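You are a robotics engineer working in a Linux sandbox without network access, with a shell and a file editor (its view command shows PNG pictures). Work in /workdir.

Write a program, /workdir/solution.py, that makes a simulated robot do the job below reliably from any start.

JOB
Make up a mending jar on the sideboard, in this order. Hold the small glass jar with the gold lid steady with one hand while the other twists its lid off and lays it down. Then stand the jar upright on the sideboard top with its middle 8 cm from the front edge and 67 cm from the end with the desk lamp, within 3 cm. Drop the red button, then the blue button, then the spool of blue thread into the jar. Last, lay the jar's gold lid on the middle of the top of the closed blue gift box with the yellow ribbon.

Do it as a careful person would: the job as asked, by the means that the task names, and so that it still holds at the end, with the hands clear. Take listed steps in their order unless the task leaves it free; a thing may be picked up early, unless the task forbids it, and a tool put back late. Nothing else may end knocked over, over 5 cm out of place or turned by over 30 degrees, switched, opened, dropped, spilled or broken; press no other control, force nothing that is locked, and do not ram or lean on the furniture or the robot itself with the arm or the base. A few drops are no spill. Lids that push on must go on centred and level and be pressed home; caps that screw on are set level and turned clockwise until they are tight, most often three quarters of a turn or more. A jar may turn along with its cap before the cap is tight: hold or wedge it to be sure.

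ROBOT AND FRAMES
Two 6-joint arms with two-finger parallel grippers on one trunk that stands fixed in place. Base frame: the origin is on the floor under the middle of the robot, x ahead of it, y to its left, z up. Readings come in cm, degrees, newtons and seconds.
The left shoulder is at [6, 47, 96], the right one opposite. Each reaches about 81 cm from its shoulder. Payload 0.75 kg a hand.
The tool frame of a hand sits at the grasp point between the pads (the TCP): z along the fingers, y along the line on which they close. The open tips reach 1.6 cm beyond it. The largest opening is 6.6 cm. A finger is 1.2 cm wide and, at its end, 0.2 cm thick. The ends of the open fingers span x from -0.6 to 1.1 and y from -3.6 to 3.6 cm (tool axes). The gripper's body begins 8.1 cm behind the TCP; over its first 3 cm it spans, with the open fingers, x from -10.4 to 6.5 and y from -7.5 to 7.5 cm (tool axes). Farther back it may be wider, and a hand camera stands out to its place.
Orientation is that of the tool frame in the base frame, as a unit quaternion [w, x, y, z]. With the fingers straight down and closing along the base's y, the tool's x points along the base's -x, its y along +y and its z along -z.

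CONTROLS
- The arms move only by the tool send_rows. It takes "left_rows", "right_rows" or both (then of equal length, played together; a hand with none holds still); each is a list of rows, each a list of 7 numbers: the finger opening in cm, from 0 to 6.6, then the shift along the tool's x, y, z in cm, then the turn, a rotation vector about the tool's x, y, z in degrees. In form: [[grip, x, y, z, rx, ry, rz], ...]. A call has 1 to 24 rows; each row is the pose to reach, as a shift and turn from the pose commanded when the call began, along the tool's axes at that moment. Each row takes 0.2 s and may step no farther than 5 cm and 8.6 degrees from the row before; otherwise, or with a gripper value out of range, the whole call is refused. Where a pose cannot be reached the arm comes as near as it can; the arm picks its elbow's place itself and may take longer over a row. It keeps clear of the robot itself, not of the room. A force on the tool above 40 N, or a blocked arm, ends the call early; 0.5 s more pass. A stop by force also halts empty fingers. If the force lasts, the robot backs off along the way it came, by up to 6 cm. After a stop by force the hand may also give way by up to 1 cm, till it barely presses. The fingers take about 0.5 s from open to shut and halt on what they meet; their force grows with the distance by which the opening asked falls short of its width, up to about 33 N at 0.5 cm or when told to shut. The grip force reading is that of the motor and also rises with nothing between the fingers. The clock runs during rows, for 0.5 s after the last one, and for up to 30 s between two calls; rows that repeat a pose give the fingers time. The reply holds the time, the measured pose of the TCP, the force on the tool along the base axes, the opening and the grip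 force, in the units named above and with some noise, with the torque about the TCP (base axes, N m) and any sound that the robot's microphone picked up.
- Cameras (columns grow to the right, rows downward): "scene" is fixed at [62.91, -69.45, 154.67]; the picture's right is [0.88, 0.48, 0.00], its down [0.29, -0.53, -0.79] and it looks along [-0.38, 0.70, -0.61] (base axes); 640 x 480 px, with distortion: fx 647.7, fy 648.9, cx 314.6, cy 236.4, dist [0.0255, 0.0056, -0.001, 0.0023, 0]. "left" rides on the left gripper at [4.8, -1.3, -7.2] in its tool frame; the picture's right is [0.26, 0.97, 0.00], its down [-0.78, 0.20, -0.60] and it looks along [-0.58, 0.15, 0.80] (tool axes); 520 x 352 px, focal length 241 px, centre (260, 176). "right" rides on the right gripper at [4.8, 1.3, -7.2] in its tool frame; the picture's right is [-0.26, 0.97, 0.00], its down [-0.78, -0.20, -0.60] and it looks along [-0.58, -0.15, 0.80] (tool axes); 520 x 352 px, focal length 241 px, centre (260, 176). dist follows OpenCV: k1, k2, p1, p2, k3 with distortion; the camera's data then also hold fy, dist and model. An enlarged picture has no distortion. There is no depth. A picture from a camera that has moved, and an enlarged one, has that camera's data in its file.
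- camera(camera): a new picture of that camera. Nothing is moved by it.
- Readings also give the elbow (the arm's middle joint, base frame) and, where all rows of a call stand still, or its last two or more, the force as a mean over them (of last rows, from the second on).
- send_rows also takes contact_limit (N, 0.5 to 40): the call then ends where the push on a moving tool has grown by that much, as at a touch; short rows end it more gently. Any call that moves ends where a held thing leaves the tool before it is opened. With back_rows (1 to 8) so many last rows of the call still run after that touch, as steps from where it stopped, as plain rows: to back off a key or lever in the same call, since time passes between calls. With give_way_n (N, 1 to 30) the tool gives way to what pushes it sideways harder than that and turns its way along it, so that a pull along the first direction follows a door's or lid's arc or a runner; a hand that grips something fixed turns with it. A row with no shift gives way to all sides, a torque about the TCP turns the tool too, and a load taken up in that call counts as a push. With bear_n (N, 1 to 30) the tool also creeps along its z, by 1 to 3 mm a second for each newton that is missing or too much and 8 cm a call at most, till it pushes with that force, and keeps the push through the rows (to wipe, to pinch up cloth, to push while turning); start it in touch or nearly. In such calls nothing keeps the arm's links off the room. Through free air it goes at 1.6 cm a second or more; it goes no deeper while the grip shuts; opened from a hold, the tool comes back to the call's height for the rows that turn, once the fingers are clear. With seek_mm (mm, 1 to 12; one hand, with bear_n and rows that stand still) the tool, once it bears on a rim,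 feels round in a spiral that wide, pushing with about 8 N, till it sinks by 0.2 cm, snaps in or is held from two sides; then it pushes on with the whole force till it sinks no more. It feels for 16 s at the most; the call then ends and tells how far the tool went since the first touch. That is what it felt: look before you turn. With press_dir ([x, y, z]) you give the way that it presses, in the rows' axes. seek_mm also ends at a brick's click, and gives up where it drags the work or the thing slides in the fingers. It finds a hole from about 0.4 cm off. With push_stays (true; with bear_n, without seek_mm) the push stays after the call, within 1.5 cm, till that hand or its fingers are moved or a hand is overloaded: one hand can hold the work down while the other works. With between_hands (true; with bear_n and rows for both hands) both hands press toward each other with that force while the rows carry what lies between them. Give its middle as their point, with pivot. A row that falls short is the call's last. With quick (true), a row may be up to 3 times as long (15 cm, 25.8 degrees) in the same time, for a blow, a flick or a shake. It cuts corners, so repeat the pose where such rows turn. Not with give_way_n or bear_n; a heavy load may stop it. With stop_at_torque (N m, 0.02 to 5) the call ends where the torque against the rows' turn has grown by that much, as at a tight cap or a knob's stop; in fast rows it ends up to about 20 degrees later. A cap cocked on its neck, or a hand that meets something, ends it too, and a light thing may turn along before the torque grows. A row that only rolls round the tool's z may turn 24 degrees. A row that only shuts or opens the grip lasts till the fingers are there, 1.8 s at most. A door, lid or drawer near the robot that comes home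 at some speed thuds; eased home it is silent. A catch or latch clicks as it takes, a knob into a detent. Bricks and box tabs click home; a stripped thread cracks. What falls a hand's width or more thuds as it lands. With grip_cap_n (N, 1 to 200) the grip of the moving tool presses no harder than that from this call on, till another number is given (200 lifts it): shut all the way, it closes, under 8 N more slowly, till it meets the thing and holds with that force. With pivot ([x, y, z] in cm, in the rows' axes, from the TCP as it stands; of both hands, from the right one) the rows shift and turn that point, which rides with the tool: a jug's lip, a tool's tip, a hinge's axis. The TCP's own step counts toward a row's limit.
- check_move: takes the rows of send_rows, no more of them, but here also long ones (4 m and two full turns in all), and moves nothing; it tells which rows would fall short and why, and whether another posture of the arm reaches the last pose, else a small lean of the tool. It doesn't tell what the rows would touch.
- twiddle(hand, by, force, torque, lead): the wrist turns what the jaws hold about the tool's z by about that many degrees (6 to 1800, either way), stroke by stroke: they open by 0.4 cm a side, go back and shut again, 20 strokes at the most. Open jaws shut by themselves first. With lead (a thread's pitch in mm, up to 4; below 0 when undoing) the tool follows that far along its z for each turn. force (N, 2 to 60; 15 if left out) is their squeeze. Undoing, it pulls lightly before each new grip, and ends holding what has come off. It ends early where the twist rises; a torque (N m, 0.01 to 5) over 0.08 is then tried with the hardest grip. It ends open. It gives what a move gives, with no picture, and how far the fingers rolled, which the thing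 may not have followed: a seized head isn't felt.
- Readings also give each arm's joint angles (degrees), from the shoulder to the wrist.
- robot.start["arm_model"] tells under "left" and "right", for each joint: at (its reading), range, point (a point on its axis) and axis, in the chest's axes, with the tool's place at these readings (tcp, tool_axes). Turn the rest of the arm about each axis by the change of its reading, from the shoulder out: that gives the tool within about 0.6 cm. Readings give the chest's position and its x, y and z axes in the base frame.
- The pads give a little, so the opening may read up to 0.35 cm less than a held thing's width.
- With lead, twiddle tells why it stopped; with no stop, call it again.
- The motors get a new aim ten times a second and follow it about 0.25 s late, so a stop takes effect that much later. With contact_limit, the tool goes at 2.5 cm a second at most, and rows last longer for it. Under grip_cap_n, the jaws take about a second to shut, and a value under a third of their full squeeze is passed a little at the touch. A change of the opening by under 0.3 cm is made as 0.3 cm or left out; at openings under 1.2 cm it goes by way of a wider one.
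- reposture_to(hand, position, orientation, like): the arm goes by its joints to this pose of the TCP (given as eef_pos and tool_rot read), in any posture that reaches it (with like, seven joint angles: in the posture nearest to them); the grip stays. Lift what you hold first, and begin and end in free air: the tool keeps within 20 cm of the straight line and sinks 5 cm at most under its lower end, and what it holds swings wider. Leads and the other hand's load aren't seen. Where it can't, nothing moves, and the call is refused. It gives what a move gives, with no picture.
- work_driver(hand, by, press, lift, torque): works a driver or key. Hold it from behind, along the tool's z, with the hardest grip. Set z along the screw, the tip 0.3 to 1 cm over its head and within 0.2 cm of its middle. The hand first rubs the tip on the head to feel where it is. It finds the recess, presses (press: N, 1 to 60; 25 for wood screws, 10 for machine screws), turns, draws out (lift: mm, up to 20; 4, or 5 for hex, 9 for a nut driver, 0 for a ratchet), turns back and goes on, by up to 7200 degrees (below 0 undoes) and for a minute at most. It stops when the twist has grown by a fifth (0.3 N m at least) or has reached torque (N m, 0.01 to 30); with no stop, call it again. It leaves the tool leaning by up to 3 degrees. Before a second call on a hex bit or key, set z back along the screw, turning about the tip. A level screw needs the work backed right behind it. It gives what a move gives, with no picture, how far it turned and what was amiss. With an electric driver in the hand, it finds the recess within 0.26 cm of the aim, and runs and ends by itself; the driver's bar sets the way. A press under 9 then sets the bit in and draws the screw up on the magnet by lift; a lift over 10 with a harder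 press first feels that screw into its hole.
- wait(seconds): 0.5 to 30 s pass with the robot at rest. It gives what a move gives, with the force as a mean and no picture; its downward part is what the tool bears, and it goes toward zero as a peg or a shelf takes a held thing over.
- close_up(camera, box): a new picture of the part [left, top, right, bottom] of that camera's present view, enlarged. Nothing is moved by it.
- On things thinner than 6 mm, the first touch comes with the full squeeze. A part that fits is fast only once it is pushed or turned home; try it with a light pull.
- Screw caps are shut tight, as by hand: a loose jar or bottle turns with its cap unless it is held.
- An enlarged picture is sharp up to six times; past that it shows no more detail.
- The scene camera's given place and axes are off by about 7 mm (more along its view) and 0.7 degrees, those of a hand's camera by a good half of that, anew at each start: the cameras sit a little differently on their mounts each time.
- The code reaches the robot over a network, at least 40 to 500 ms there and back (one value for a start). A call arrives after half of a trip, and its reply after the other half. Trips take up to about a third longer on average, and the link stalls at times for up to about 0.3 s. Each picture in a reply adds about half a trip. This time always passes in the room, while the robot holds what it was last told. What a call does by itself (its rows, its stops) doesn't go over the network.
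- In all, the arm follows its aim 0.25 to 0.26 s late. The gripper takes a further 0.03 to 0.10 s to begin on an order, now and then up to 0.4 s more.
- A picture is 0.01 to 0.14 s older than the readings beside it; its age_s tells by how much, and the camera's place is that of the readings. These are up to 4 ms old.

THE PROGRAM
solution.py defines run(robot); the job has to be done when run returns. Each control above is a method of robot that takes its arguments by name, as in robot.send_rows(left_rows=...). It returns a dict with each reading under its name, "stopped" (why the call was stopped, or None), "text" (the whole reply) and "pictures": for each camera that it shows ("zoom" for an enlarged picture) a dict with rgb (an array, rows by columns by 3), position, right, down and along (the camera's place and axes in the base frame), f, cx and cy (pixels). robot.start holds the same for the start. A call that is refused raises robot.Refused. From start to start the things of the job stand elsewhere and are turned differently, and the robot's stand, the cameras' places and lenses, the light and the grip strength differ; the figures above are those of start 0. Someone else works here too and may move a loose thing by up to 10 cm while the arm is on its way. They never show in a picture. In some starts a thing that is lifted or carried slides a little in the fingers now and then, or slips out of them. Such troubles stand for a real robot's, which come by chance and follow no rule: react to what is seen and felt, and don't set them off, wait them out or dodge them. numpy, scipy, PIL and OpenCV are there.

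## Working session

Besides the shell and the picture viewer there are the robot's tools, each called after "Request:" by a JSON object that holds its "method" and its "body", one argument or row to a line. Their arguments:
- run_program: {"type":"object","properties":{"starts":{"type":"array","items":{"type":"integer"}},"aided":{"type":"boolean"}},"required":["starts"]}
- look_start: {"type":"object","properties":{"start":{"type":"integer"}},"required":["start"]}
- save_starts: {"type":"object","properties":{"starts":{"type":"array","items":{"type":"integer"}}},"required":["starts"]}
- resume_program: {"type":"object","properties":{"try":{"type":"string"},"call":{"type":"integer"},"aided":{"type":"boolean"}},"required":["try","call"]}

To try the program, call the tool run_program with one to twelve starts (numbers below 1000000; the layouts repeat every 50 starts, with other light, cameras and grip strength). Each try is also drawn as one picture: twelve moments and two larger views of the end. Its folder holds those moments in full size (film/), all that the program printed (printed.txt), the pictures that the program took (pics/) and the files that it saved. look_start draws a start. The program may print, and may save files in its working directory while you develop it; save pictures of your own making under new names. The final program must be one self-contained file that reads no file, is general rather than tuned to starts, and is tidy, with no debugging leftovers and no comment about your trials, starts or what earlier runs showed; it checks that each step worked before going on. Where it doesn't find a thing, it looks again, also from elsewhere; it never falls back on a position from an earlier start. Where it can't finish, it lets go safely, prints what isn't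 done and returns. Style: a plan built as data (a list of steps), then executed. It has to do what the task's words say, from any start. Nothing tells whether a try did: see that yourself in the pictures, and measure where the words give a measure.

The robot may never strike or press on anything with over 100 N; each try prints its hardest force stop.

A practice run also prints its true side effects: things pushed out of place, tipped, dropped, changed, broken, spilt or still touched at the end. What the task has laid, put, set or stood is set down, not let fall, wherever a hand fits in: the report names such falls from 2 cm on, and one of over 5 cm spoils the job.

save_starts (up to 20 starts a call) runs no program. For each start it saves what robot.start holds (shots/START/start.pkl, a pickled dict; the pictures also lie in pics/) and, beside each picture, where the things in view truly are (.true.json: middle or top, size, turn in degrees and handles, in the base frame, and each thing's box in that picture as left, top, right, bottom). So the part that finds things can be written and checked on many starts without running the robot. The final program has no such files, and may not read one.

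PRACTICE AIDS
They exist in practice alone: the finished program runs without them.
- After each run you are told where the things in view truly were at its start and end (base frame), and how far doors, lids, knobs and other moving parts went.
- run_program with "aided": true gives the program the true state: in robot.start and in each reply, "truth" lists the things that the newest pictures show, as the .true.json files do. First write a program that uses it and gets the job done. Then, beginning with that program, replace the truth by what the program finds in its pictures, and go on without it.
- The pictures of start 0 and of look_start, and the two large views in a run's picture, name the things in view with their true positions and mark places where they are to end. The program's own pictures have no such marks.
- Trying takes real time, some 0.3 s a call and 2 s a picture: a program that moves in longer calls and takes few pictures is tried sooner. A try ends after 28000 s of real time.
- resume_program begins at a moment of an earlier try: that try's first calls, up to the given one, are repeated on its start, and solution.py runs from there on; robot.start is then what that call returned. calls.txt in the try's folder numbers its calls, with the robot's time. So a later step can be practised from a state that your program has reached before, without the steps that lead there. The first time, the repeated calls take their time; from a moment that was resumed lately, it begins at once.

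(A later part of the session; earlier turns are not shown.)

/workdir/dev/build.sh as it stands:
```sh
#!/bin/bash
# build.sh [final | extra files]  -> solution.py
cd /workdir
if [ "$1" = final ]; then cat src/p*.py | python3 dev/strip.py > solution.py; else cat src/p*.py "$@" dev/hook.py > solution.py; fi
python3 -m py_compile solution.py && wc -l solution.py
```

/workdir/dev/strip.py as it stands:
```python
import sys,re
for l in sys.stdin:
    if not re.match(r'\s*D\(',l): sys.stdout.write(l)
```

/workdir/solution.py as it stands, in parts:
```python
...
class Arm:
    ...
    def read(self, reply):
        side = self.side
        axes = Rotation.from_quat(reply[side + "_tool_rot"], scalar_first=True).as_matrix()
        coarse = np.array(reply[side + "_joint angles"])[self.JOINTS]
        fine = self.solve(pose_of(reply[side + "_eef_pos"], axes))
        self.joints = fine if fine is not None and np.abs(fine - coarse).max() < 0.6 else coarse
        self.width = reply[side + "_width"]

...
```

```bash
cd /workdir; cat src/p7_hands.py
```

```text
# ---------------------------------------------------------------- keeping track of things

BUTTONS = ("red button", "blue button")
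SMALL_THINGS = (*BUTTONS, "spool")
SURE, UNSURE = 0.5, 0.25  # shares of an outline that have to be found


def upright(pose):
    return pose[2, 2] > 0.95


def rests(name):
    """The poses in which a thing can come to rest, each with the height of what it rests on."""
    radius, height = CYLINDERS.get(name, (np.inf, 0))
    poses = [(np.eye(4), TOP_Z + level) for level in (0, CASH_H, GIFT_H, BOW_H)]
    if height > radius:
        lying = pose_of((-SHAPES[name].middle[2], 0, radius), about_y(90))
        poses += [(pose_of(axes=about_z(yaw)) @ lying, level)
                  for yaw in range(0, 360, 15) for level in (TOP_Z, TOP_Z + GIFT_H)]
    return poses


def right_way_round(views, jar):
    """The pose of a lying closed jar, end for end if the dark gap under its lid is on the other side."""
    band = np.concatenate([ring(LID_R, COLLAR_Z + rise) for rise in (0.3, 0.45)])

    def light(pose):
        total = 0.0
        for view in views:
            camera = carry(inverse(pose), view.pose[:3, 3])
            facing = band[band[:, :2] @ camera[:2] > 0.6 * LID_R * norm(camera[:2])]
            total += sample(view.smooth[..., 0], view.project(carry(pose, facing))).mean()
        D('   light', round(total, 2))
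        return total

    return min(jar, jar @ pose_of(2 * SHAPES["closed jar"].middle, about_y(180)), key=light)


class Watch(Workplace):
    """Knowing where things are, and finding them again."""

    def holder(self, name):
        return next((arm for arm in self.arms if arm.holds == name), None)

    @property
    def free_arms(self):
        return [arm for arm in self.arms if not arm.holds]

    def where(self, name):
        """The pose of a thing, held or not; one that got lost is looked for first."""
        arm = self.holder(name)
        if arm:
            return arm.pose @ arm.held_at
        if name in self.astray:
            self.hunt(name)
        return self.things[name]

    def refit(self, views, name, pose):
        """A thing's pose fitted to its outline from a pose close by, and how well it fits."""
        rise = 0.4 if self.holder(name) else 0.2 * (pose[2, 3] > TOP_Z + BOW_H - 1)
        swing = 10 * (name == "gift box" or not upright(pose))
        return fit(views, SHAPES[name], pose, (0.6, 0.6, rise, 0, 0, swing), 0.7, self.hiders(name))

    def spot(self, view, name):
        """A thing's pose in a picture, at its known place or wherever it has been moved nearby."""
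        known = self.where(name)
        pose, support = self.refit([view], name, known)
        if support < SURE and not self.holder(name):
            place, score = search([view], SHAPES[name], known[:3, 3], 13, self.hiders(name), known[:3, :3])
            if score > 0.55:
                found = self.refit([view], name, pose_of(place, known[:3, :3]))
                pose, support = found if found[1] > support + 0.1 else (pose, support)
        return pose, support

    def observe(self, view, name):
        """The pose of a thing that has to show in this picture."""
        holder, (pose, support) = self.holder(name), self.spot(view, name)
        D('spot', name, pose[:3, 3], pose[:3, 3] - self.where(name)[:3, 3], round(support, 2), TRUTH(name))
        in_sight = sample(view.clear(), silhouette(view, SHAPES[name].parts, pose)[1]).mean()
        if support < UNSURE * np.clip(1.4 * in_sight, 0.5, 1):
            if not holder:
                self.lose(name, pose[:3, 3])
            raise Trouble(f"the {name} is not where it was")
        if not holder:
            self.things[name] = pose
        elif gap(pose, self.where(name))[0] > 1.2:
            holder.held_at = inverse(holder.pose) @ pose
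        return pose

    def notice_moves(self, *views):
        """Take in which things these pictures, or the scene camera, show at new places; returns them."""
        views, moves = (*views, self.look(self.scene)), []
        for name in [name for name in self.things if name in SHAPES and name != "cash box"]:
            pose, support = max((self.spot(view, name) for view in views), key=lambda each: each[1])
            if support > SURE and gap(pose, self.things[name])[0] > 1.3:
                D('MOVED', name, pose[:3, 3], self.things[name][:3, 3], TRUTH(name))
                self.things[name] = pose
                moves.append(name)
        return moves

    def check_grasp(self, view):
        """See how the held thing sits in the fingers; it may have slid or tipped."""
        arm, shape = view.owner, SHAPES[view.owner.holds]
        leeway = (0.5, 0.1, 0.4, 0, 8.0 * (shape.height > 1), 0)
        sinking = np.arange(0.7, 0.55 * shape.height, 0.7)[:, None] * view.tool[2, :3] * [-1, 0, -1]
        slides = [(0, 0, 0), (0.6, 0, 0), (-0.6, 0, 0), (0, 0, -0.5), *sinking]
        pose, support = fit([view], shape, view.tool @ arm.held_at, leeway, 0.2, frame=view.tool)
        for slid in slides:
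            found = fit([view], shape, view.tool @ shifted(arm.held_at, slid), leeway, 0.7, frame=view.tool)
            pose, support = found if found[1] > support + 0.08 else (pose, support)
            if support > SURE:
                break
        D('grasp', arm.holds, (inverse(view.tool) @ pose)[:3, 3] - arm.held_at[:3, 3], gap(pose, view.tool @ arm.held_at)[1].round(1), round(support, 2), pose[:3, 3], TRUTH(arm.holds))
        if support > UNSURE:
            arm.held_at = inverse(view.tool) @ pose

    def clings(self, view, name):
        """Whether a thing that was just let go shows at the fingers rather than where it was put."""
        shape, put, held = SHAPES[name], self.things[name], view.tool @ view.owner.held_at
        stayed, came = (fit([view], shape, guess, (0.6, 0.6, 0.4, 0, 0, 0), 0.8) for guess in (put, held))
        pose, support = came if came[1] > stayed[1] + 0.1 else stayed
        D('clings', name, round(stayed[1], 2), round(came[1], 2), gap(pose, put)[0].round(2), gap(pose, held)[0].round(2))
        return support > SURE and gap(pose, held)[0] < gap(pose, put)[0]

    def glances(self, place):
        """Pictures of a place from one side after another, by the free hands."""
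        for arm in sorted(self.free_arms, key=lambda arm: norm(place - arm.shoulder)):
            arm.grip = OPEN
            if not arm.other.holds:
                self.park(arm.other)
            for swing, lean, roll in ((0, 0, 0), (35, 20, 0), (-40, 10, 60)):
                with suppress(Trouble):
                    yield self.view_of(arm, place, arm.sign * swing, lean, arm.sign * roll, TOP_Z + 26)

    def hunt(self, name):
        """Find a thing that has fallen or been moved, whichever way up it is."""
        last = np.r_[self.astray[name][:2], TOP_Z]
        for arm in self.free_arms:
            self.park(arm)
        overview = self.look(self.scene)
        for aside in (0, -22, 22):
            place, views = last + (0, aside, 0), [overview]
            glances = self.glances(place)
            while more := list(islice(glances, 3)):
                views += more
                pose = self.recognise(views, name, place)
                if pose is not None:
                    self.things[name] = pose
                    del self.astray[name]
                    self.notice_moves(*views[1:])
                    box, support = self.refit(views, "gift box", self.things["gift box"])
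                    if support > SURE:  # a fall may have jolted it
                        self.things["gift box"] = box
                    return
        raise Trouble(f"the {name} is nowhere to be seen")

    def recognise(self, views, name, middle):
        """The pose of a thing at rest near a place, on the top or on another thing; None if none shows."""
        shape, hiders, solids = SHAPES[name], self.hiders(name), self.standing()
        if shape.colour == "goldish" and "gift box" in self.things:
            hiders.append(carry(self.things["gift box"], block(*BOW)))
        guesses = []
        for rest, level in rests(name):
            axes, foot = rest[:3, :3], rest[:3, 3]
            place, score = search(views, shape, np.r_[middle[:2], level] + foot, 24, hiders, axes)
            under = np.r_[(place + axes[:, 2] * shape.height / 2)[:2], level]
            if level == TOP_Z or abs(min(solid.distance(under) for solid in solids)) < 1:
                guesses.append((score, pose_of(place, axes)))

        def rated(pose):
            return [trace(view, shape, pose, 0.1, hiders).support(pose) for view in views], pose

        likely = sorted(guesses, key=lambda each: -each[0])[:6]
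        supports, pose = max((rated(self.refit(views, name, guess)[0]) for _, guess in likely),
                             key=lambda each: sum(each[0]))
        D('  level', name, pose[:3, 3], pose[:3, 2], np.array(supports))
        centre = pose_of(carry(pose, shape.middle))
        leaning = rated(fit(views, shape, pose, (1, 1, 1, 25, 25, 25), 1.0, hiders, centre)[0])
        D('  leaning', name, leaning[1][:3, 3], leaning[1][:3, 2], np.array(leaning[0]))
        if sum(leaning[0]) > sum(supports) + 0.3:
            supports, pose = leaning
        if name == "closed jar" and not upright(pose):
            pose = right_way_round(views, pose)
        D('recognise', name, pose[:3, 3], pose[:3, 2], np.array(supports), TRUTH(name))
        return pose if sum(supports) > 0.9 and max(supports) > SURE else None


# ---------------------------------------------------------------- handling things

@dataclass
class Grip:
    """How a thing is taken: between which heights over its foot, and how the hand may stand."""
    low: float
    high: float
    width: float
    openings: tuple
    leans: tuple = tuple(range(-56, 57, 4))

    def poses(self, thing, lean, step):
        """Tool poses all round a thing, `step` degrees apart, with the pads' middle on its axis."""
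        axes = pointing(0, lean)
        pad = PAD @ axes.T
        lowest = pad[:, 2].min()
        x, y, _ = pad[pad[:, 2] < lowest + self.high - self.low].mean(0)
        tool = pose_of((-x, -y, self.low - lowest), axes)
        return [spun(thing, heading) @ tool for heading in range(0, 360, step)]


PAD = np.array([(TIP_X + side * (TIP_HALF + 0.28 * depth), 0, TIP_Z - depth)
                for depth in np.linspace(0, 2.2, 23) for side in np.linspace(-1, 1, 9)])
BUTTON_GRIP = Grip(0.0, BUTTON_H, 2 * BUTTON_R, (4.4, 3.6))
GRIPS = {"red button": BUTTON_GRIP, "blue button": BUTTON_GRIP,
         "spool": Grip(2.9, SPOOL_H, 2 * SPOOL_R, (4.4, 3.6)),
         "lid": Grip(0.3, LID_H, 2 * LID_R, (OPEN, 6.0)),
         "jar": Grip(2.8, 4.2, 2 * JAR_R, (OPEN,)),
         "closed jar": Grip(2.8, 4.2, 2 * JAR_R, (OPEN,))}
STEADYING_GRIP = Grip(1.6, 4.2, 2 * JAR_R, (OPEN,), leans=(-85,))
ENOUGH_ROOM, TIGHT, LEAST_ROOM = 1.6, 0.4, 0.1
AWKWARD = 1.4  # a cost above which an easier way is looked for
FAR_LOOK, NEAR_LOOK = 7.0, 2.5


@dataclass
class Stance:
    """A pose of a hand at a thing, and the direction in which the hand comes and goes."""
    arm: Arm
    pose: np.ndarray
    openings: tuple  # of the fingers, open and on the thing
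    room: float = 0.0
    cost: float = 0.0
    way_out: np.ndarray = None

    @property
    def merit(self):
        return min(self.room, ENOUGH_ROOM) - self.cost

    def out(self, distance):
        return shifted(self.pose, distance * self.way_out)


def room_of(stance):
    return stance.room if stance else -np.inf


def stances_at(arm, options, openings, solids, near=None, least_room=LEAST_ROOM):
    """Those of the (pose, cost) options that the hand reaches and has room at."""
    tips = finger_slices(openings[0])[:, 0].reshape(-1, 3)
    options = [(pose, cost + arm.strain(pose, near)) for pose, cost in options]
    options = [(pose, cost) for pose, cost in options
               if cost < np.inf and carry(pose, tips)[:, 2].min() > TOP_Z - 0.3]
    rooms = clearance([pose for pose, _ in options], hand_points(arm, *openings), solids) if options else []
    return [Stance(arm, pose, openings, room, cost)
            for (pose, cost), room in zip(options, rooms) if room > least_room]


def best_stance(stances, solids):
    """The best of these stances, given its best way out; None if none has a free one."""
    best = None
    for stance in sorted(stances, key=lambda each: -each.merit)[:150]:
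        if best and best.merit >= stance.merit:
            break
        points, back = hand_points(stance.arm, stance.openings[0]), -stance.pose[:3, 2]
        ways = [(0, back), (0.05, UP), (0.02, back + UP), (0.15, back * [2.5, 2.5, 1])]
        sideways = back[2] < 0.3  # such a hand has another one over it when it lets go
        for cost, way in ways[:1] if sideways and stance.arm.holds else ways:
            option = replace(stance, way_out=way / norm(way), cost=stance.cost + cost)
            poses = [option.out(distance) for distance in (0.7, 1.5, 2.5, 4, 5.5, FAR_LOOK)]
            option.room = min(stance.room, clearance(poses, points, solids).min())
            if (option.room > LEAST_ROOM and (best is None or option.merit > best.merit)
                    and stance.arm.strain(poses[-1]) < np.inf):
                best = option
    return best


def levelled(arm, goal):
    """The tool pose that has the held thing upright at a goal, turned as it is now."""
    axes = (arm.pose @ arm.held_at)[:3, :3]
    return pose_of(goal[:3, 3], turn(np.degrees(np.cross(axes[:, 2], UP))) @ axes) @ inverse(arm.held_at)


class Hands(Watch):
    """Picking things up and putting them down. Goals are (pose of the thing, cost) pairs."""

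    def obstacles(self, name):
        """What a hand at a thing has to keep clear of; idle hands are got out of the way."""
        solids = self.standing(but=name)
        for arm in self.arms:
            if arm.holds not in (None, name):
                solids += hand_solids(arm) + load_solids(arm, arm.pose)
        return solids

    def plan_grasp(self, name, goals, arms, start=None, grip=None, foreseen=()):
        """The best stance from which to take a thing and bring it to one of the goals, or None."""
        start, grip = self.where(name) if start is None else start, grip or GRIPS[name]
        there, giver = [*self.obstacles(name), *foreseen], self.holder(name)
        here = there + (hand_solids(giver) if giver else [])
        stances = []
        for arm, lean in product(arms, grip.leans):
            options = [(pose, cost) for goal, cost in goals for pose in grip.poses(goal, lean, 20)]
            ends = stances_at(arm, options, grip.openings[-1:], there)
            if ends:
                end = max(ends, key=lambda each: each.merit)
                onward = ENOUGH_ROOM - end.merit + 0.004 * abs(lean)
                for narrower, opening in enumerate(grip.openings):
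                    options = [(pose, onward + 0.2 * narrower) for pose in grip.poses(start, lean, 5)]
                    stances += stances_at(arm, options, (opening, grip.width), here, arm.posture(end.pose))
        return best_stance(stances, here)

    def plan_release(self, arm, goals, opening):
        """The best stance that has the held thing at one of the goals, or None."""
        solids, tool = self.obstacles(arm.holds), inverse(arm.held_at)
        options = [(spun(goal, yaw) @ tool, cost) for goal, cost in goals for yaw in range(0, 360, 10)]
        return best_stance(stances_at(arm, options, (opening,), solids, arm.true_joints), solids)

    def free_spots(self, name, keep_off, spacing=1.0):
        """Goals on the bare top with room for a thing, away from a point, the best first."""
        places = self.places[::4, ::4].reshape(-1, 3)
        room = cv2.distanceTransform((self.bare > 0.5).astype(np.uint8), cv2.DIST_L2, 5) * MAP_STEP
        room = np.minimum(room[::4, ::4].ravel(), np.minimum(places[:, 0], TOP_DEPTH - places[:, 0]) - 1.5)
        places = carry(self.things["corner"], places)
        for solid in self.standing(but=name):
            room = np.minimum(room, solid.distance(places + 0.2 * UP))
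        room = np.minimum(room, norm((places - keep_off)[:, :2]) - JAR_R - 2) - CYLINDERS[name][0]
        costs = 0.3 * np.maximum(3 - room, 0) + 0.02 * norm(places - self.where(name)[:3, 3])
        free, spots = room > 0.8, []
        for k in np.argsort(costs):
            if free[k]:
                spots.append((pose_of(places[k]), costs[k]))
                free &= norm(places - places[k]) > spacing
        return spots

    def plan_touch(self, name, off_middle=0):
        """The best stance with the shut fingertips on top of a button, or None."""
        solids, top = self.obstacles(name), self.where(name)[:3, 3] + BUTTON_H * UP + off_middle
        tips, chance = finger_slices(0)[:, 0].reshape(-1, 3), np.random.default_rng(0)

        def onto_button(pose):
            corners = carry(pose, tips)
            lowest = corners[corners[:, 2] < corners[:, 2].min() + 0.1]
            return shifted(pose, top - lowest.mean(0))

        poses = [pose_of(top, pointing(*posture))
                 for posture in product(range(0, 360, 12), range(5, 60, 10), range(0, 360, 20))]
        for spread in (1, 0.6, 0.3, 0.3, 0):
            options = [(onto_button(pose), 0) for pose in poses]
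            stances = [stance for arm in self.free_arms
                       for stance in stances_at(arm, options, (0,), solids, least_room=-3)]
            poses = [moved(stance.pose, spread * change * np.array([0.4, 0.4, 0, 7, 7, 7]))
                     for stance in sorted(stances, key=lambda each: -each.merit)[:20]
                     for change in [0, *chance.normal(size=(24, 6))]]
        return best_stance(stances, solids)

    def can_drag(self, stance, name, shift):
        """Whether a button, and the hand on it, have room all along a shift."""
        solids, steps = self.obstacles(name), np.linspace(0.2, 1, 9)[:, None] * shift
        poses = [shifted(stance.pose, step) for step in steps]
        way = self.where(name)[:3, 3] + steps + BUTTON_H * UP
        return (all(stance.arm.strain(pose) < np.inf for pose in poses)
                and all(solid.distance(way).min() > BUTTON_R + 0.2 for solid in solids)
                and clearance(poses, hand_points(stance.arm, 0), solids).min() > min(stance.room, 1) - 0.2)

    def drag(self, stance, name, shift):
        """Slide a button over the top under the shut fingertips."""
        arm, seen = stance.arm, self.close_in(stance, name)
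        arm.touch_down(stance.pose)
        arm.wipe(shift)
        self.things[name] = shifted(seen, (arm.pose - stance.pose)[:3, 3] * [1, 1, 0])
        self.let_go(arm, 0, stance.way_out)
        self.observe(self.look(arm), name)

    def close_in(self, stance, name):
        """Bring the hand close to a thing, moving the stance to where its camera sees the thing."""
        arm, planned = stance.arm, self.where(name)
        if not arm.other.holds:
            self.park(arm.other)
        arm.grip = stance.openings[0]
        self.travel(arm, stance.out(FAR_LOOK))
        seen = planned
        for distance in (FAR_LOOK, NEAR_LOOK):
            arm.settle(stance.out(distance), within=0.12 * distance)
            view = self.look(arm)
            try:
                before, seen = seen, self.observe(view, name)
                if gap(seen, planned)[0] > 1.5:
                    raise Trouble(f"the {name} has been moved")
                if distance == FAR_LOOK and (moves := self.notice_moves(view)):
                    raise Trouble(f"the {moves[0]} has been moved")
            except Trouble:
                arm.move(stance.out(FAR_LOOK))
                raise
            stance.pose = seen @ inverse(before) @ stance.pose
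        return seen

    def pick(self, stance, name):
        """Take a thing from where it stands, or from the other hand; returns the hand that has it."""
        if stance is None:
            raise Trouble(f"no hand can get at the {name}")
        D('pick', name, stance and (stance.arm.side, stance.pose[:3, 3], np.degrees(np.arccos(-stance.pose[2, 2])).round(), stance.openings[0], round(stance.room, 1), round(stance.cost, 2), stance.way_out))
        arm, giver, seen = stance.arm, self.holder(name), self.close_in(stance, name)
        if name in BUTTONS:
            arm.touch_down(stance.pose)
        else:
            arm.settle(stance.pose, 0.7)
        held_at = inverse(arm.pose) @ seen
        held_at[1, 3] = 0
        width = arm.set_grip(0)
        D('width', width, arm.pose[:3, 3] - stance.pose[:3, 3])
        if not -0.6 < width - stance.openings[-1] < 0.3:
            self.let_go(arm, stance.openings[0], stance.way_out)
            raise Trouble(f"the fingers have missed the {name}")
        self.things.pop(name, None)
        arm.holds, arm.held_at, arm.held_width = name, held_at, width
        if giver:
            self.let_go(giver, OPEN, -giver.pose[:3, 2])
            self.park(giver)
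        else:
            self.lift(arm, stance.pose)
        self.check_grasp(self.look(arm))
        return arm

    def let_go(self, arm, opening, way_out):
        """Open the fingers and draw the hand away, twisting it free of a thing that clings."""
        name, arm.holds = arm.holds, None
        arm.set_grip(opening)
        start = arm.pose
        for twist in (12, 24, 24, 24):
            arm.move(shifted(start, 2 * way_out), 0.7)
            if name not in self.things or not self.clings(self.look(arm), name):
                break
            for angle in (0, twist, -twist, 0):
                arm.move(moved(start, (0, 0, 0, 0, 0, angle), self.things[name]), 0.7)
        arm.move(arm.drawn_in(shifted(start, FAR_LOOK * way_out), 58))

    def hover(self, arm, goals, opening, height):
        """Bring the held thing over the best of the goals; returns the stance and that goal's pose."""
        stance = self.plan_release(arm, goals, opening)
        D('release', arm.holds, stance and (stance.pose[:3, 3], round(stance.room, 1), round(stance.cost, 2), stance.way_out))
        if stance is None:
            raise Trouble(f"the {arm.side} hand cannot bring the {arm.holds} where it has to go")
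        if not arm.other.holds:
            self.park(arm.other)
        self.travel(arm, shifted(stance.pose, height * UP))
        arm.settle(shifted(stance.pose, height * UP), within=0.4)
        return stance, stance.pose @ arm.held_at

    def set_down(self, arm, goals):
        """Set the held thing down at the best of the goals."""
        name = arm.holds
        opening = min(GRIPS[name].width + 1.2, OPEN)
        stance, goal = self.hover(arm, goals, opening, 2.0)
        view = self.look(arm)
        self.check_grasp(view)
        if moves := self.notice_moves(view):
            raise Trouble(f"the {moves[0]} has been moved")
        arm.touch_down(levelled(arm, goal))
        self.things[name] = pose_of(np.r_[self.where(name)[:2, 3], goal[2, 3]])
        self.let_go(arm, opening, stance.way_out)
        self.observe(self.look(arm), name)
```

```bash
cd /workdir; cat src/p8_plan.py
```

```text
# ---------------------------------------------------------------- the job

JAR_FROM_FRONT, JAR_FROM_END, JAR_TOLERANCE = 8.0, 67.0, 3.0
STROKE, THREAD_RISE = 290, 0.5  # one twist of the wrist, and how far the lid rises in it


class Job(Hands):
    """The steps of the job. Each may be begun again after a trouble."""

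    lid_is_loose = False

    @property
    def jar_spot(self):
        return carry(self.things["corner"], (JAR_FROM_FRONT, -JAR_FROM_END, 0))

    @property
    def bow(self):
        return shifted(self.where("gift box"), BOW_H * UP)

    def twisting_pose(self, jar):
        """The right hand's pose on the lid of a closed jar, at the start of a stroke."""
        tilt = turn(np.degrees(np.cross(UP, jar[:3, 2])))
        axes = tilt @ pointing(self.right.heading_to(jar[:3, 3]), 0, STROKE / 2)
        return pose_of(carry(jar, UP * (CLOSED_JAR_H - LID_H + 0.25 + TIP_Z)), axes)

    def stations(self):
        """Places low over the top at which the right hand can twist the lid, with their costs."""
        corner, options = self.things["corner"], []
        for depth in (6, 9, 12):
            for height in (11, 13, 15):
                for along in np.arange(0, 40, 2.0):
                    jar = corner @ pose_of((depth, -JAR_FROM_END - along, height))
                    if self.right.stretch(backed(self.twisting_pose(jar), 5)) < 56.5:
                        options.append((jar, 0.03 * along + 0.05 * height - 0.06 * depth))
                        break
        return options

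    def survey(self):
        """Calibrate both arms and find the sideboard's corner and all that stands on the top."""
        views, middle = self.look_round()
        self.find_things(views, middle)
        self.map_top(views)
        for name in list(self.astray):
            self.hunt(name)

    def stands_at(self, name, place, tolerance):
        """Whether a thing stands upright on its own at a place."""
        pose = self.where(name)
        return not self.holder(name) and upright(pose) and norm(pose[:3, 3] - place) < tolerance

    def over_jar(self, name, jar):
        """The goal from which a thing is let into a jar."""
        return [(shifted(jar, UP * (JAR_H + 1.6 - GRIPS[name].low)), 0)]

    def plan_ahead(self, name, goals, arms, start=None):
        """The best stance from which to take a thing while the jar stands on its spot, or None."""
        jar = [] if "jar" in name else solids_of("jar", pose_of(self.jar_spot))
        return self.plan_grasp(name, goals, arms, start, foreseen=jar)

    def free_small_things(self):
        """Move those of the small things that the jar would shut in once it stands on its spot."""
        for arm in self.arms:
            if arm.holds:
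                self.put_aside(arm.holds)
        for name in SMALL_THINGS:
            goals = self.over_jar(name, pose_of(self.jar_spot))
            later = room_of(self.plan_ahead(name, goals, self.arms))
            D('ahead', name, round(later, 2))
            if later < 1.5 * TIGHT and room_of(self.plan_grasp(name, goals, self.arms)) > later + TIGHT:
                self.relay(name, goals, self.arms, np.inf)

    def fetch(self, name, goals, arms=None):
        """Get a thing into a hand that can take it to a goal, by way of a handier spot if need be."""
        holder = self.holder(name)
        if holder in (arms or self.arms):
            if self.plan_release(holder, goals, GRIPS[name].openings[-1]):
                return holder
            self.put_aside(name)
        arms = arms or self.free_arms
        for moves_left in range(6, -1, -1):
            stance = self.plan_grasp(name, goals, arms)
            room, cost = room_of(stance), stance.cost if stance else np.inf
            if not moves_left or not (
                    name in BUTTONS and room < TIGHT and self.slide_clear(name, goals, room)
                    or name in self.things and cost > AWKWARD and self.relay(name, goals, arms, cost)):
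                break
        return self.pick(stance, name)

    def handy_spots(self, name, goals, arms, spots):
        """Those of the spots from which one of these hands easily takes a thing to a goal."""
        for spot in islice(spots, 15):
            onward = self.plan_ahead(name, goals, arms, spot)
            if room_of(onward) > 2 * TIGHT and onward.cost < AWKWARD:
                yield spot

    def slide_clear(self, name, goals, room):
        """Drag a button out of a place that leaves the open fingers only that much room."""
        stance, start = self.plan_touch(name), self.where(name)[:3, 3]
        D('touch plan', stance and (stance.arm.side, stance.pose[:3, 2], stance.room, stance.cost), room)
        if stance and stance.room > room + TIGHT:
            spots = sorted((spot for spot, _ in self.free_spots(name, self.jar_spot, 2)),
                           key=lambda spot: norm(spot[:3, 3] - start))[:60]
            spots = (spot for spot in spots if self.can_drag(stance, name, spot[:3, 3] - start))
            for spot in self.handy_spots(name, goals, self.free_arms, spots):
                shift = spot[:3, 3] - start
                behind = self.plan_touch(name, -0.4 * shift / norm(shift))  # the tips may slip
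                self.drag(behind if behind and self.can_drag(behind, name, shift) else stance, name, shift)
                return True
        return False

    def relay(self, name, goals, arms, direct_cost):
        """Move a thing to a spot from which one of these hands can take it to a goal."""
        start = self.where(name)[:3, 3]
        spots = [spot for spot, _ in self.free_spots(name, self.jar_spot, 3)
                 if any(arm.covers(spot[:3, 3]) for arm in arms)
                 and any(arm.covers(spot[:3, 3]) and arm.covers(start) for arm in self.free_arms)]
        spots.sort(key=lambda spot: max(norm(spot[:3, 3] - arm.shoulder) for arm in self.arms))
        for spot in self.handy_spots(name, goals, arms, spots):
            stance = self.plan_grasp(name, [(spot, 0)], self.free_arms)
            if stance and stance.cost < direct_cost - 0.3:
                self.set_down(self.pick(stance, name), [(spot, 0)])
                return True
        return False

    def jar_sits_well(self):
        """Whether the left hand has the closed jar by its body, squarely and clear of the lid."""
        hand = inverse(self.left.held_at)
        return self.left.holds == "closed jar" and hand[2, 3] < 3.5 and abs(hand[2, 2] + 0.1) < 0.22

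    def hold_jar(self):
        """Take the closed jar from the side and hold it where the other hand gets at its lid."""
        name, stations, left = "closed jar", self.stations(), self.left

        def steadying():
            return None if left.holds else self.plan_grasp(name, stations, [left], grip=STEADYING_GRIP)

        if not self.jar_sits_well():
            if self.right.holds:
                self.put_aside(name)
            if not (steadying() or self.stands_at(name, self.bow[:3, 3], 2.5)):
                self.set_down(self.fetch(name, [(self.bow, 0)], [left]), [(self.bow, 0)])
            if not steadying():
                self.hover(self.fetch(name, stations, [self.right]), stations, OPEN, 0)
            self.pick(steadying(), name)
        if self.jar_sits_well():
            self.hover(left, stations, OPEN, 0)
            self.check_grasp(self.look(left))
        if not self.jar_sits_well():
            raise Trouble("the jar has slid in the fingers")

    def twist_lid_off(self):
        left, right = self.left, self.right
        if self.holder("jar") or "jar" in self.things or "jar" in self.astray:
            return
        if not self.jar_sits_well():
            self.hold_jar()
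        jar = self.where("closed jar")
        stance = Stance(right, self.twisting_pose(jar), (OPEN,), way_out=jar[:3, 2])
        jar = self.close_in(stance, "closed jar")
        try:
            right.settle(stance.pose, 0.7)
            lid_at = inverse(right.pose) @ jar @ pose_of(UP * (CLOSED_JAR_H - LID_H))
            width = right.set_grip(0)
            if abs(width - 2 * LID_R) > 0.4:
                raise Trouble("the fingers have missed the lid")
            if not self.lid_is_loose:
                right.roll(-STROKE, THREAD_RISE)
            self.try_lid()
        except Trouble:
            self.let_go(right, OPEN, stance.way_out)
            raise
        left.holds = "jar"
        right.holds, right.held_at, right.held_width = "lid", lid_at, width
        right.settle(backed(right.pose, 2), within=0.5)
        self.check_grasp(self.look(right))

    def try_lid(self):
        """Pull lightly at the lid and feel whether the jar stays behind."""
        start, jar = self.right.pose, self.left.pose
        self.right.move(backed(start, 1.8), 0.3)
        D('apart', (self.right.pose - start)[2, 3], (self.left.pose - jar)[2, 3])
        self.lid_is_loose = (self.right.pose - start)[2, 3] - (self.left.pose - jar)[2, 3] > 0.8
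        if not self.lid_is_loose:
            self.right.move(start, 0.5)
            raise Trouble("the lid is still on")

    def spare_spots(self, name, arms):
        """Goals on the top within reach of one of these hands, clear of where the jar is to stand."""
        return [(spot, cost) for spot, cost in self.free_spots(name, self.jar_spot, 1.5)
                if any(arm.covers(spot[:3, 3]) for arm in arms)][:60]

    def put_aside(self, name):
        arm = self.holder(name) or self.fetch(name, self.spare_spots(name, self.free_arms)[:6])
        self.set_down(arm, self.spare_spots(name, [arm]))

    def lay_lid_down(self):
        left, right = self.left, self.right
        self.twist_lid_off()
        if right.holds:
            stance = self.plan_release(right, self.spare_spots("lid", [right]), OPEN)
            if left.holds and (stance is None or stance.room < 2 * TIGHT):
                right.move(right.drawn_in(shifted(right.pose, 3 * UP), 57.5))
                asides = [(pose_of(self.jar_spot + (0, 2, z)), 0.05 * z) for z in range(11, 24, 2)]
                self.hover(left, asides, OPEN, 0)
            self.put_aside("lid")
        self.where("lid")

    def stand_jar(self):
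        spot = self.jar_spot
        if self.stands_at("jar", spot, JAR_TOLERANCE - 0.8):
            return
        loose = [name for name in (*SMALL_THINGS, "lid") if name in self.things]
        for name in loose:
            if norm((self.things[name][:3, 3] - spot)[:2]) < JAR_R + CYLINDERS[name][0] + 0.3:
                self.put_aside(name)
        others = [solid for name in loose for solid in solids_of(name, self.things[name])]
        places = [spot, *(spot + ring(1.0, 0, 6))]
        rooms = [min([3.0] + [solid.distance(place) - JAR_R for solid in others]) for place in places]
        goals = [(pose_of(place), 0.4 * norm(place - spot) - 0.5 * room)
                 for place, room in zip(places, rooms) if room > 0.2]
        self.set_down(self.fetch("jar", goals, [self.right] if self.left.holds else None), goals)
        if not self.stands_at("jar", spot, JAR_TOLERANCE - 0.8):
            raise Trouble("the jar is not on its spot")

    def shows_in_jar(self, view, name):
        """Whether a picture shows a thing's colour where it would lie in the jar."""
        heights, least = ((3.5, 5.0), 0.06) if name == "spool" else ((0.7, 1.5), 0.015)  # it may be on edge
        points = np.concatenate([ring(radius, z) for radius in np.arange(0.3, 2.2, 0.3) for z in heights])
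        pixels = view.project(carry(self.observe(view, "jar"), points))
        share = sample(view.colours[SHAPES[name].marks[0][0]], pixels).mean()
        D('in jar', name, round(share, 3))
        return share > least

    def lies_in_jar(self, name, *views):
        """Whether a thing shows in the jar, in these pictures or in others taken from above."""
        views = chain(views, islice(self.glances(self.where("jar")[:3, 3]), 3))
        return any(self.shows_in_jar(view, name) for view in views)

    def drop_in_jar(self, name):
        if name not in self.astray or not self.lies_in_jar(name):
            arm = self.release_over_jar(name)
            if not self.lies_in_jar(name, self.look(arm)):
                raise Trouble(f"the {name} does not show in the jar")
        self.stand_jar()
        del self.astray[name]

    def release_over_jar(self, name):
        """Hold a thing in the jar's mouth, as low as the fingers go, and let it go."""
        grip, before = GRIPS[name], self.where("jar")
        goals = self.over_jar(name, before)
        arm = self.fetch(name, goals)
        stance, _ = self.hover(arm, goals, grip.openings[-1], grip.low)
        view = self.look(arm)
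        self.check_grasp(view)
        jar = self.observe(view, "jar")
        if gap(jar, before)[0] > 1.5:
            raise Trouble("the jar has been moved")
        target = levelled(arm, shifted(jar, UP * JAR_H))
        tips = carry(target, finger_slices(arm.width)[:, 0])[..., 2].min()
        arm.settle(shifted(target, 0.8 * UP), 0.7)
        arm.settle(shifted(target, UP * (jar[2, 3] + JAR_H + 0.4 - tips)), 0.7)
        self.lose(name, jar[:3, 3])
        self.let_go(arm, grip.openings[-1] + 0.4, stance.way_out)
        return arm

    def lay_lid_on_box(self):
        goal = self.bow
        if not self.stands_at("lid", goal[:3, 3], 1.2):
            self.set_down(self.fetch("lid", [(goal, 0)]), [(goal, 0)])
        if not self.stands_at("lid", goal[:3, 3], 1.2):
            raise Trouble("the lid is not on the middle of the box")

    def withdraw(self):
        """Draw the hands clear; what has been moved from its place meanwhile is put back."""
        self.stand_jar()
        self.lay_lid_on_box()
        for arm in self.arms:
            self.park(arm)
        if moves := self.notice_moves():
            raise Trouble(f"the {moves[0]} has been moved")

    def take_stock(self):
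        """After a trouble, see what the hands hold and how; a lid may have fallen back onto its jar."""
        for arm in self.arms:
            if arm.holds:
                view = self.look(arm)
                if arm.holds == "jar" and "lid" in self.astray:
                    top = carry(self.where("jar"), ring(1.5, CLOSED_JAR_H))
                    if sample(view.colours["gold or glare"], view.project(top)).mean() > 0.7:
                        arm.holds = "closed jar"
                        del self.astray["lid"]
                self.check_grasp(view)

    def give_up(self):
        """Set down what the hands still hold and draw them clear."""
        for arm in (self.right, self.left) * 2:
            with suppress(Trouble, self.robot.Refused):
                if arm.holds:
                    self.set_down(arm, self.spare_spots(arm.holds, [arm]) + [(self.bow, 3)])
            with suppress(Trouble, self.robot.Refused):
                if not arm.holds:
                    self.park(arm)


PLAN = [
    ("survey the sideboard", Job.survey, ()),
    ("see that the small things can be got at", Job.free_small_things, ()),
    ("hold the jar steady", Job.hold_jar, ()),
    ("twist its lid off", Job.twist_lid_off, ()),
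    ("lay the lid down", Job.lay_lid_down, ()),
    ("stand the jar on its spot", Job.stand_jar, ()),
    ("drop the red button into the jar", Job.drop_in_jar, ("red button",)),
    ("drop the blue button into the jar", Job.drop_in_jar, ("blue button",)),
    ("drop the spool into the jar", Job.drop_in_jar, ("spool",)),
    ("lay the lid on the gift box", Job.lay_lid_on_box, ()),
    ("draw the hands clear", Job.withdraw, ()),
]
ATTEMPTS = 7


def execute(job, plan):
    for done, (what, step, arguments) in enumerate(plan):
        for attempt in range(ATTEMPTS):
            try:
                D('==', what, SNAP(job, what))
                if attempt:
                    job.take_stock()
                step(job, *arguments)
                break
            except (Trouble, job.robot.Refused) as trouble:
                print(f"{what}: {trouble}")
                D('TROUBLE', trouble, len(job.robot.log))
        else:
            job.give_up()
            print("Not done:", "; ".join(what for what, _, _ in plan[done:]))
            return


def run(robot):
    execute(Job(robot), PLAN)
```

```bash
cd /workdir; dev/build.sh; python3 -c "import ast;ast.parse(open('solution.py').read());print('ok')"; cat dev/r.py | head -60
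```

```text
1998 solution.py
ok
# summary of runs: r.py NNN
import sys,glob,pickle,re,numpy as np
for d in sorted(glob.glob(f'/workdir/runs/{sys.argv[1]}_start*'),key=lambda d:int(d.split('start')[1])):
    L=open(d+'/dbg.txt').read().split('\n');step=''
    out=[]
    for l in L:
        if l.startswith('=='): step=l[3:18]
        if l.startswith(('TROUBLE','STOP','Traceback','MOVED','dragged','INJECT','recognise')): out.append(f'[{step}] '+l[:130])
    rooms=[(m[1][:4],m[2],float(m[3]),m[4]) for l in L if (m:=re.match(r"pick (.*) \('(.).*\d, np.float\d+\((.*?)\), np.float\d+\((.*)\), array",l))]
    weak=[f'{m[1]}:{m[2]}' for l in L if (m:=re.match(r"(?:spot|grasp) (.*?) \[.*\] (?:[\d.]+ )?(0\.[0-3]\d*) \[",l))]
    print(d.split('/')[-1],L[-2],' '.join(f'{a}:{b}{c}' for a,b,c,e in rooms),'| weak',*weak);[print('   ',o) for o in out[:int(sys.argv[2]) if len(sys.argv)>2 else 6]]
```

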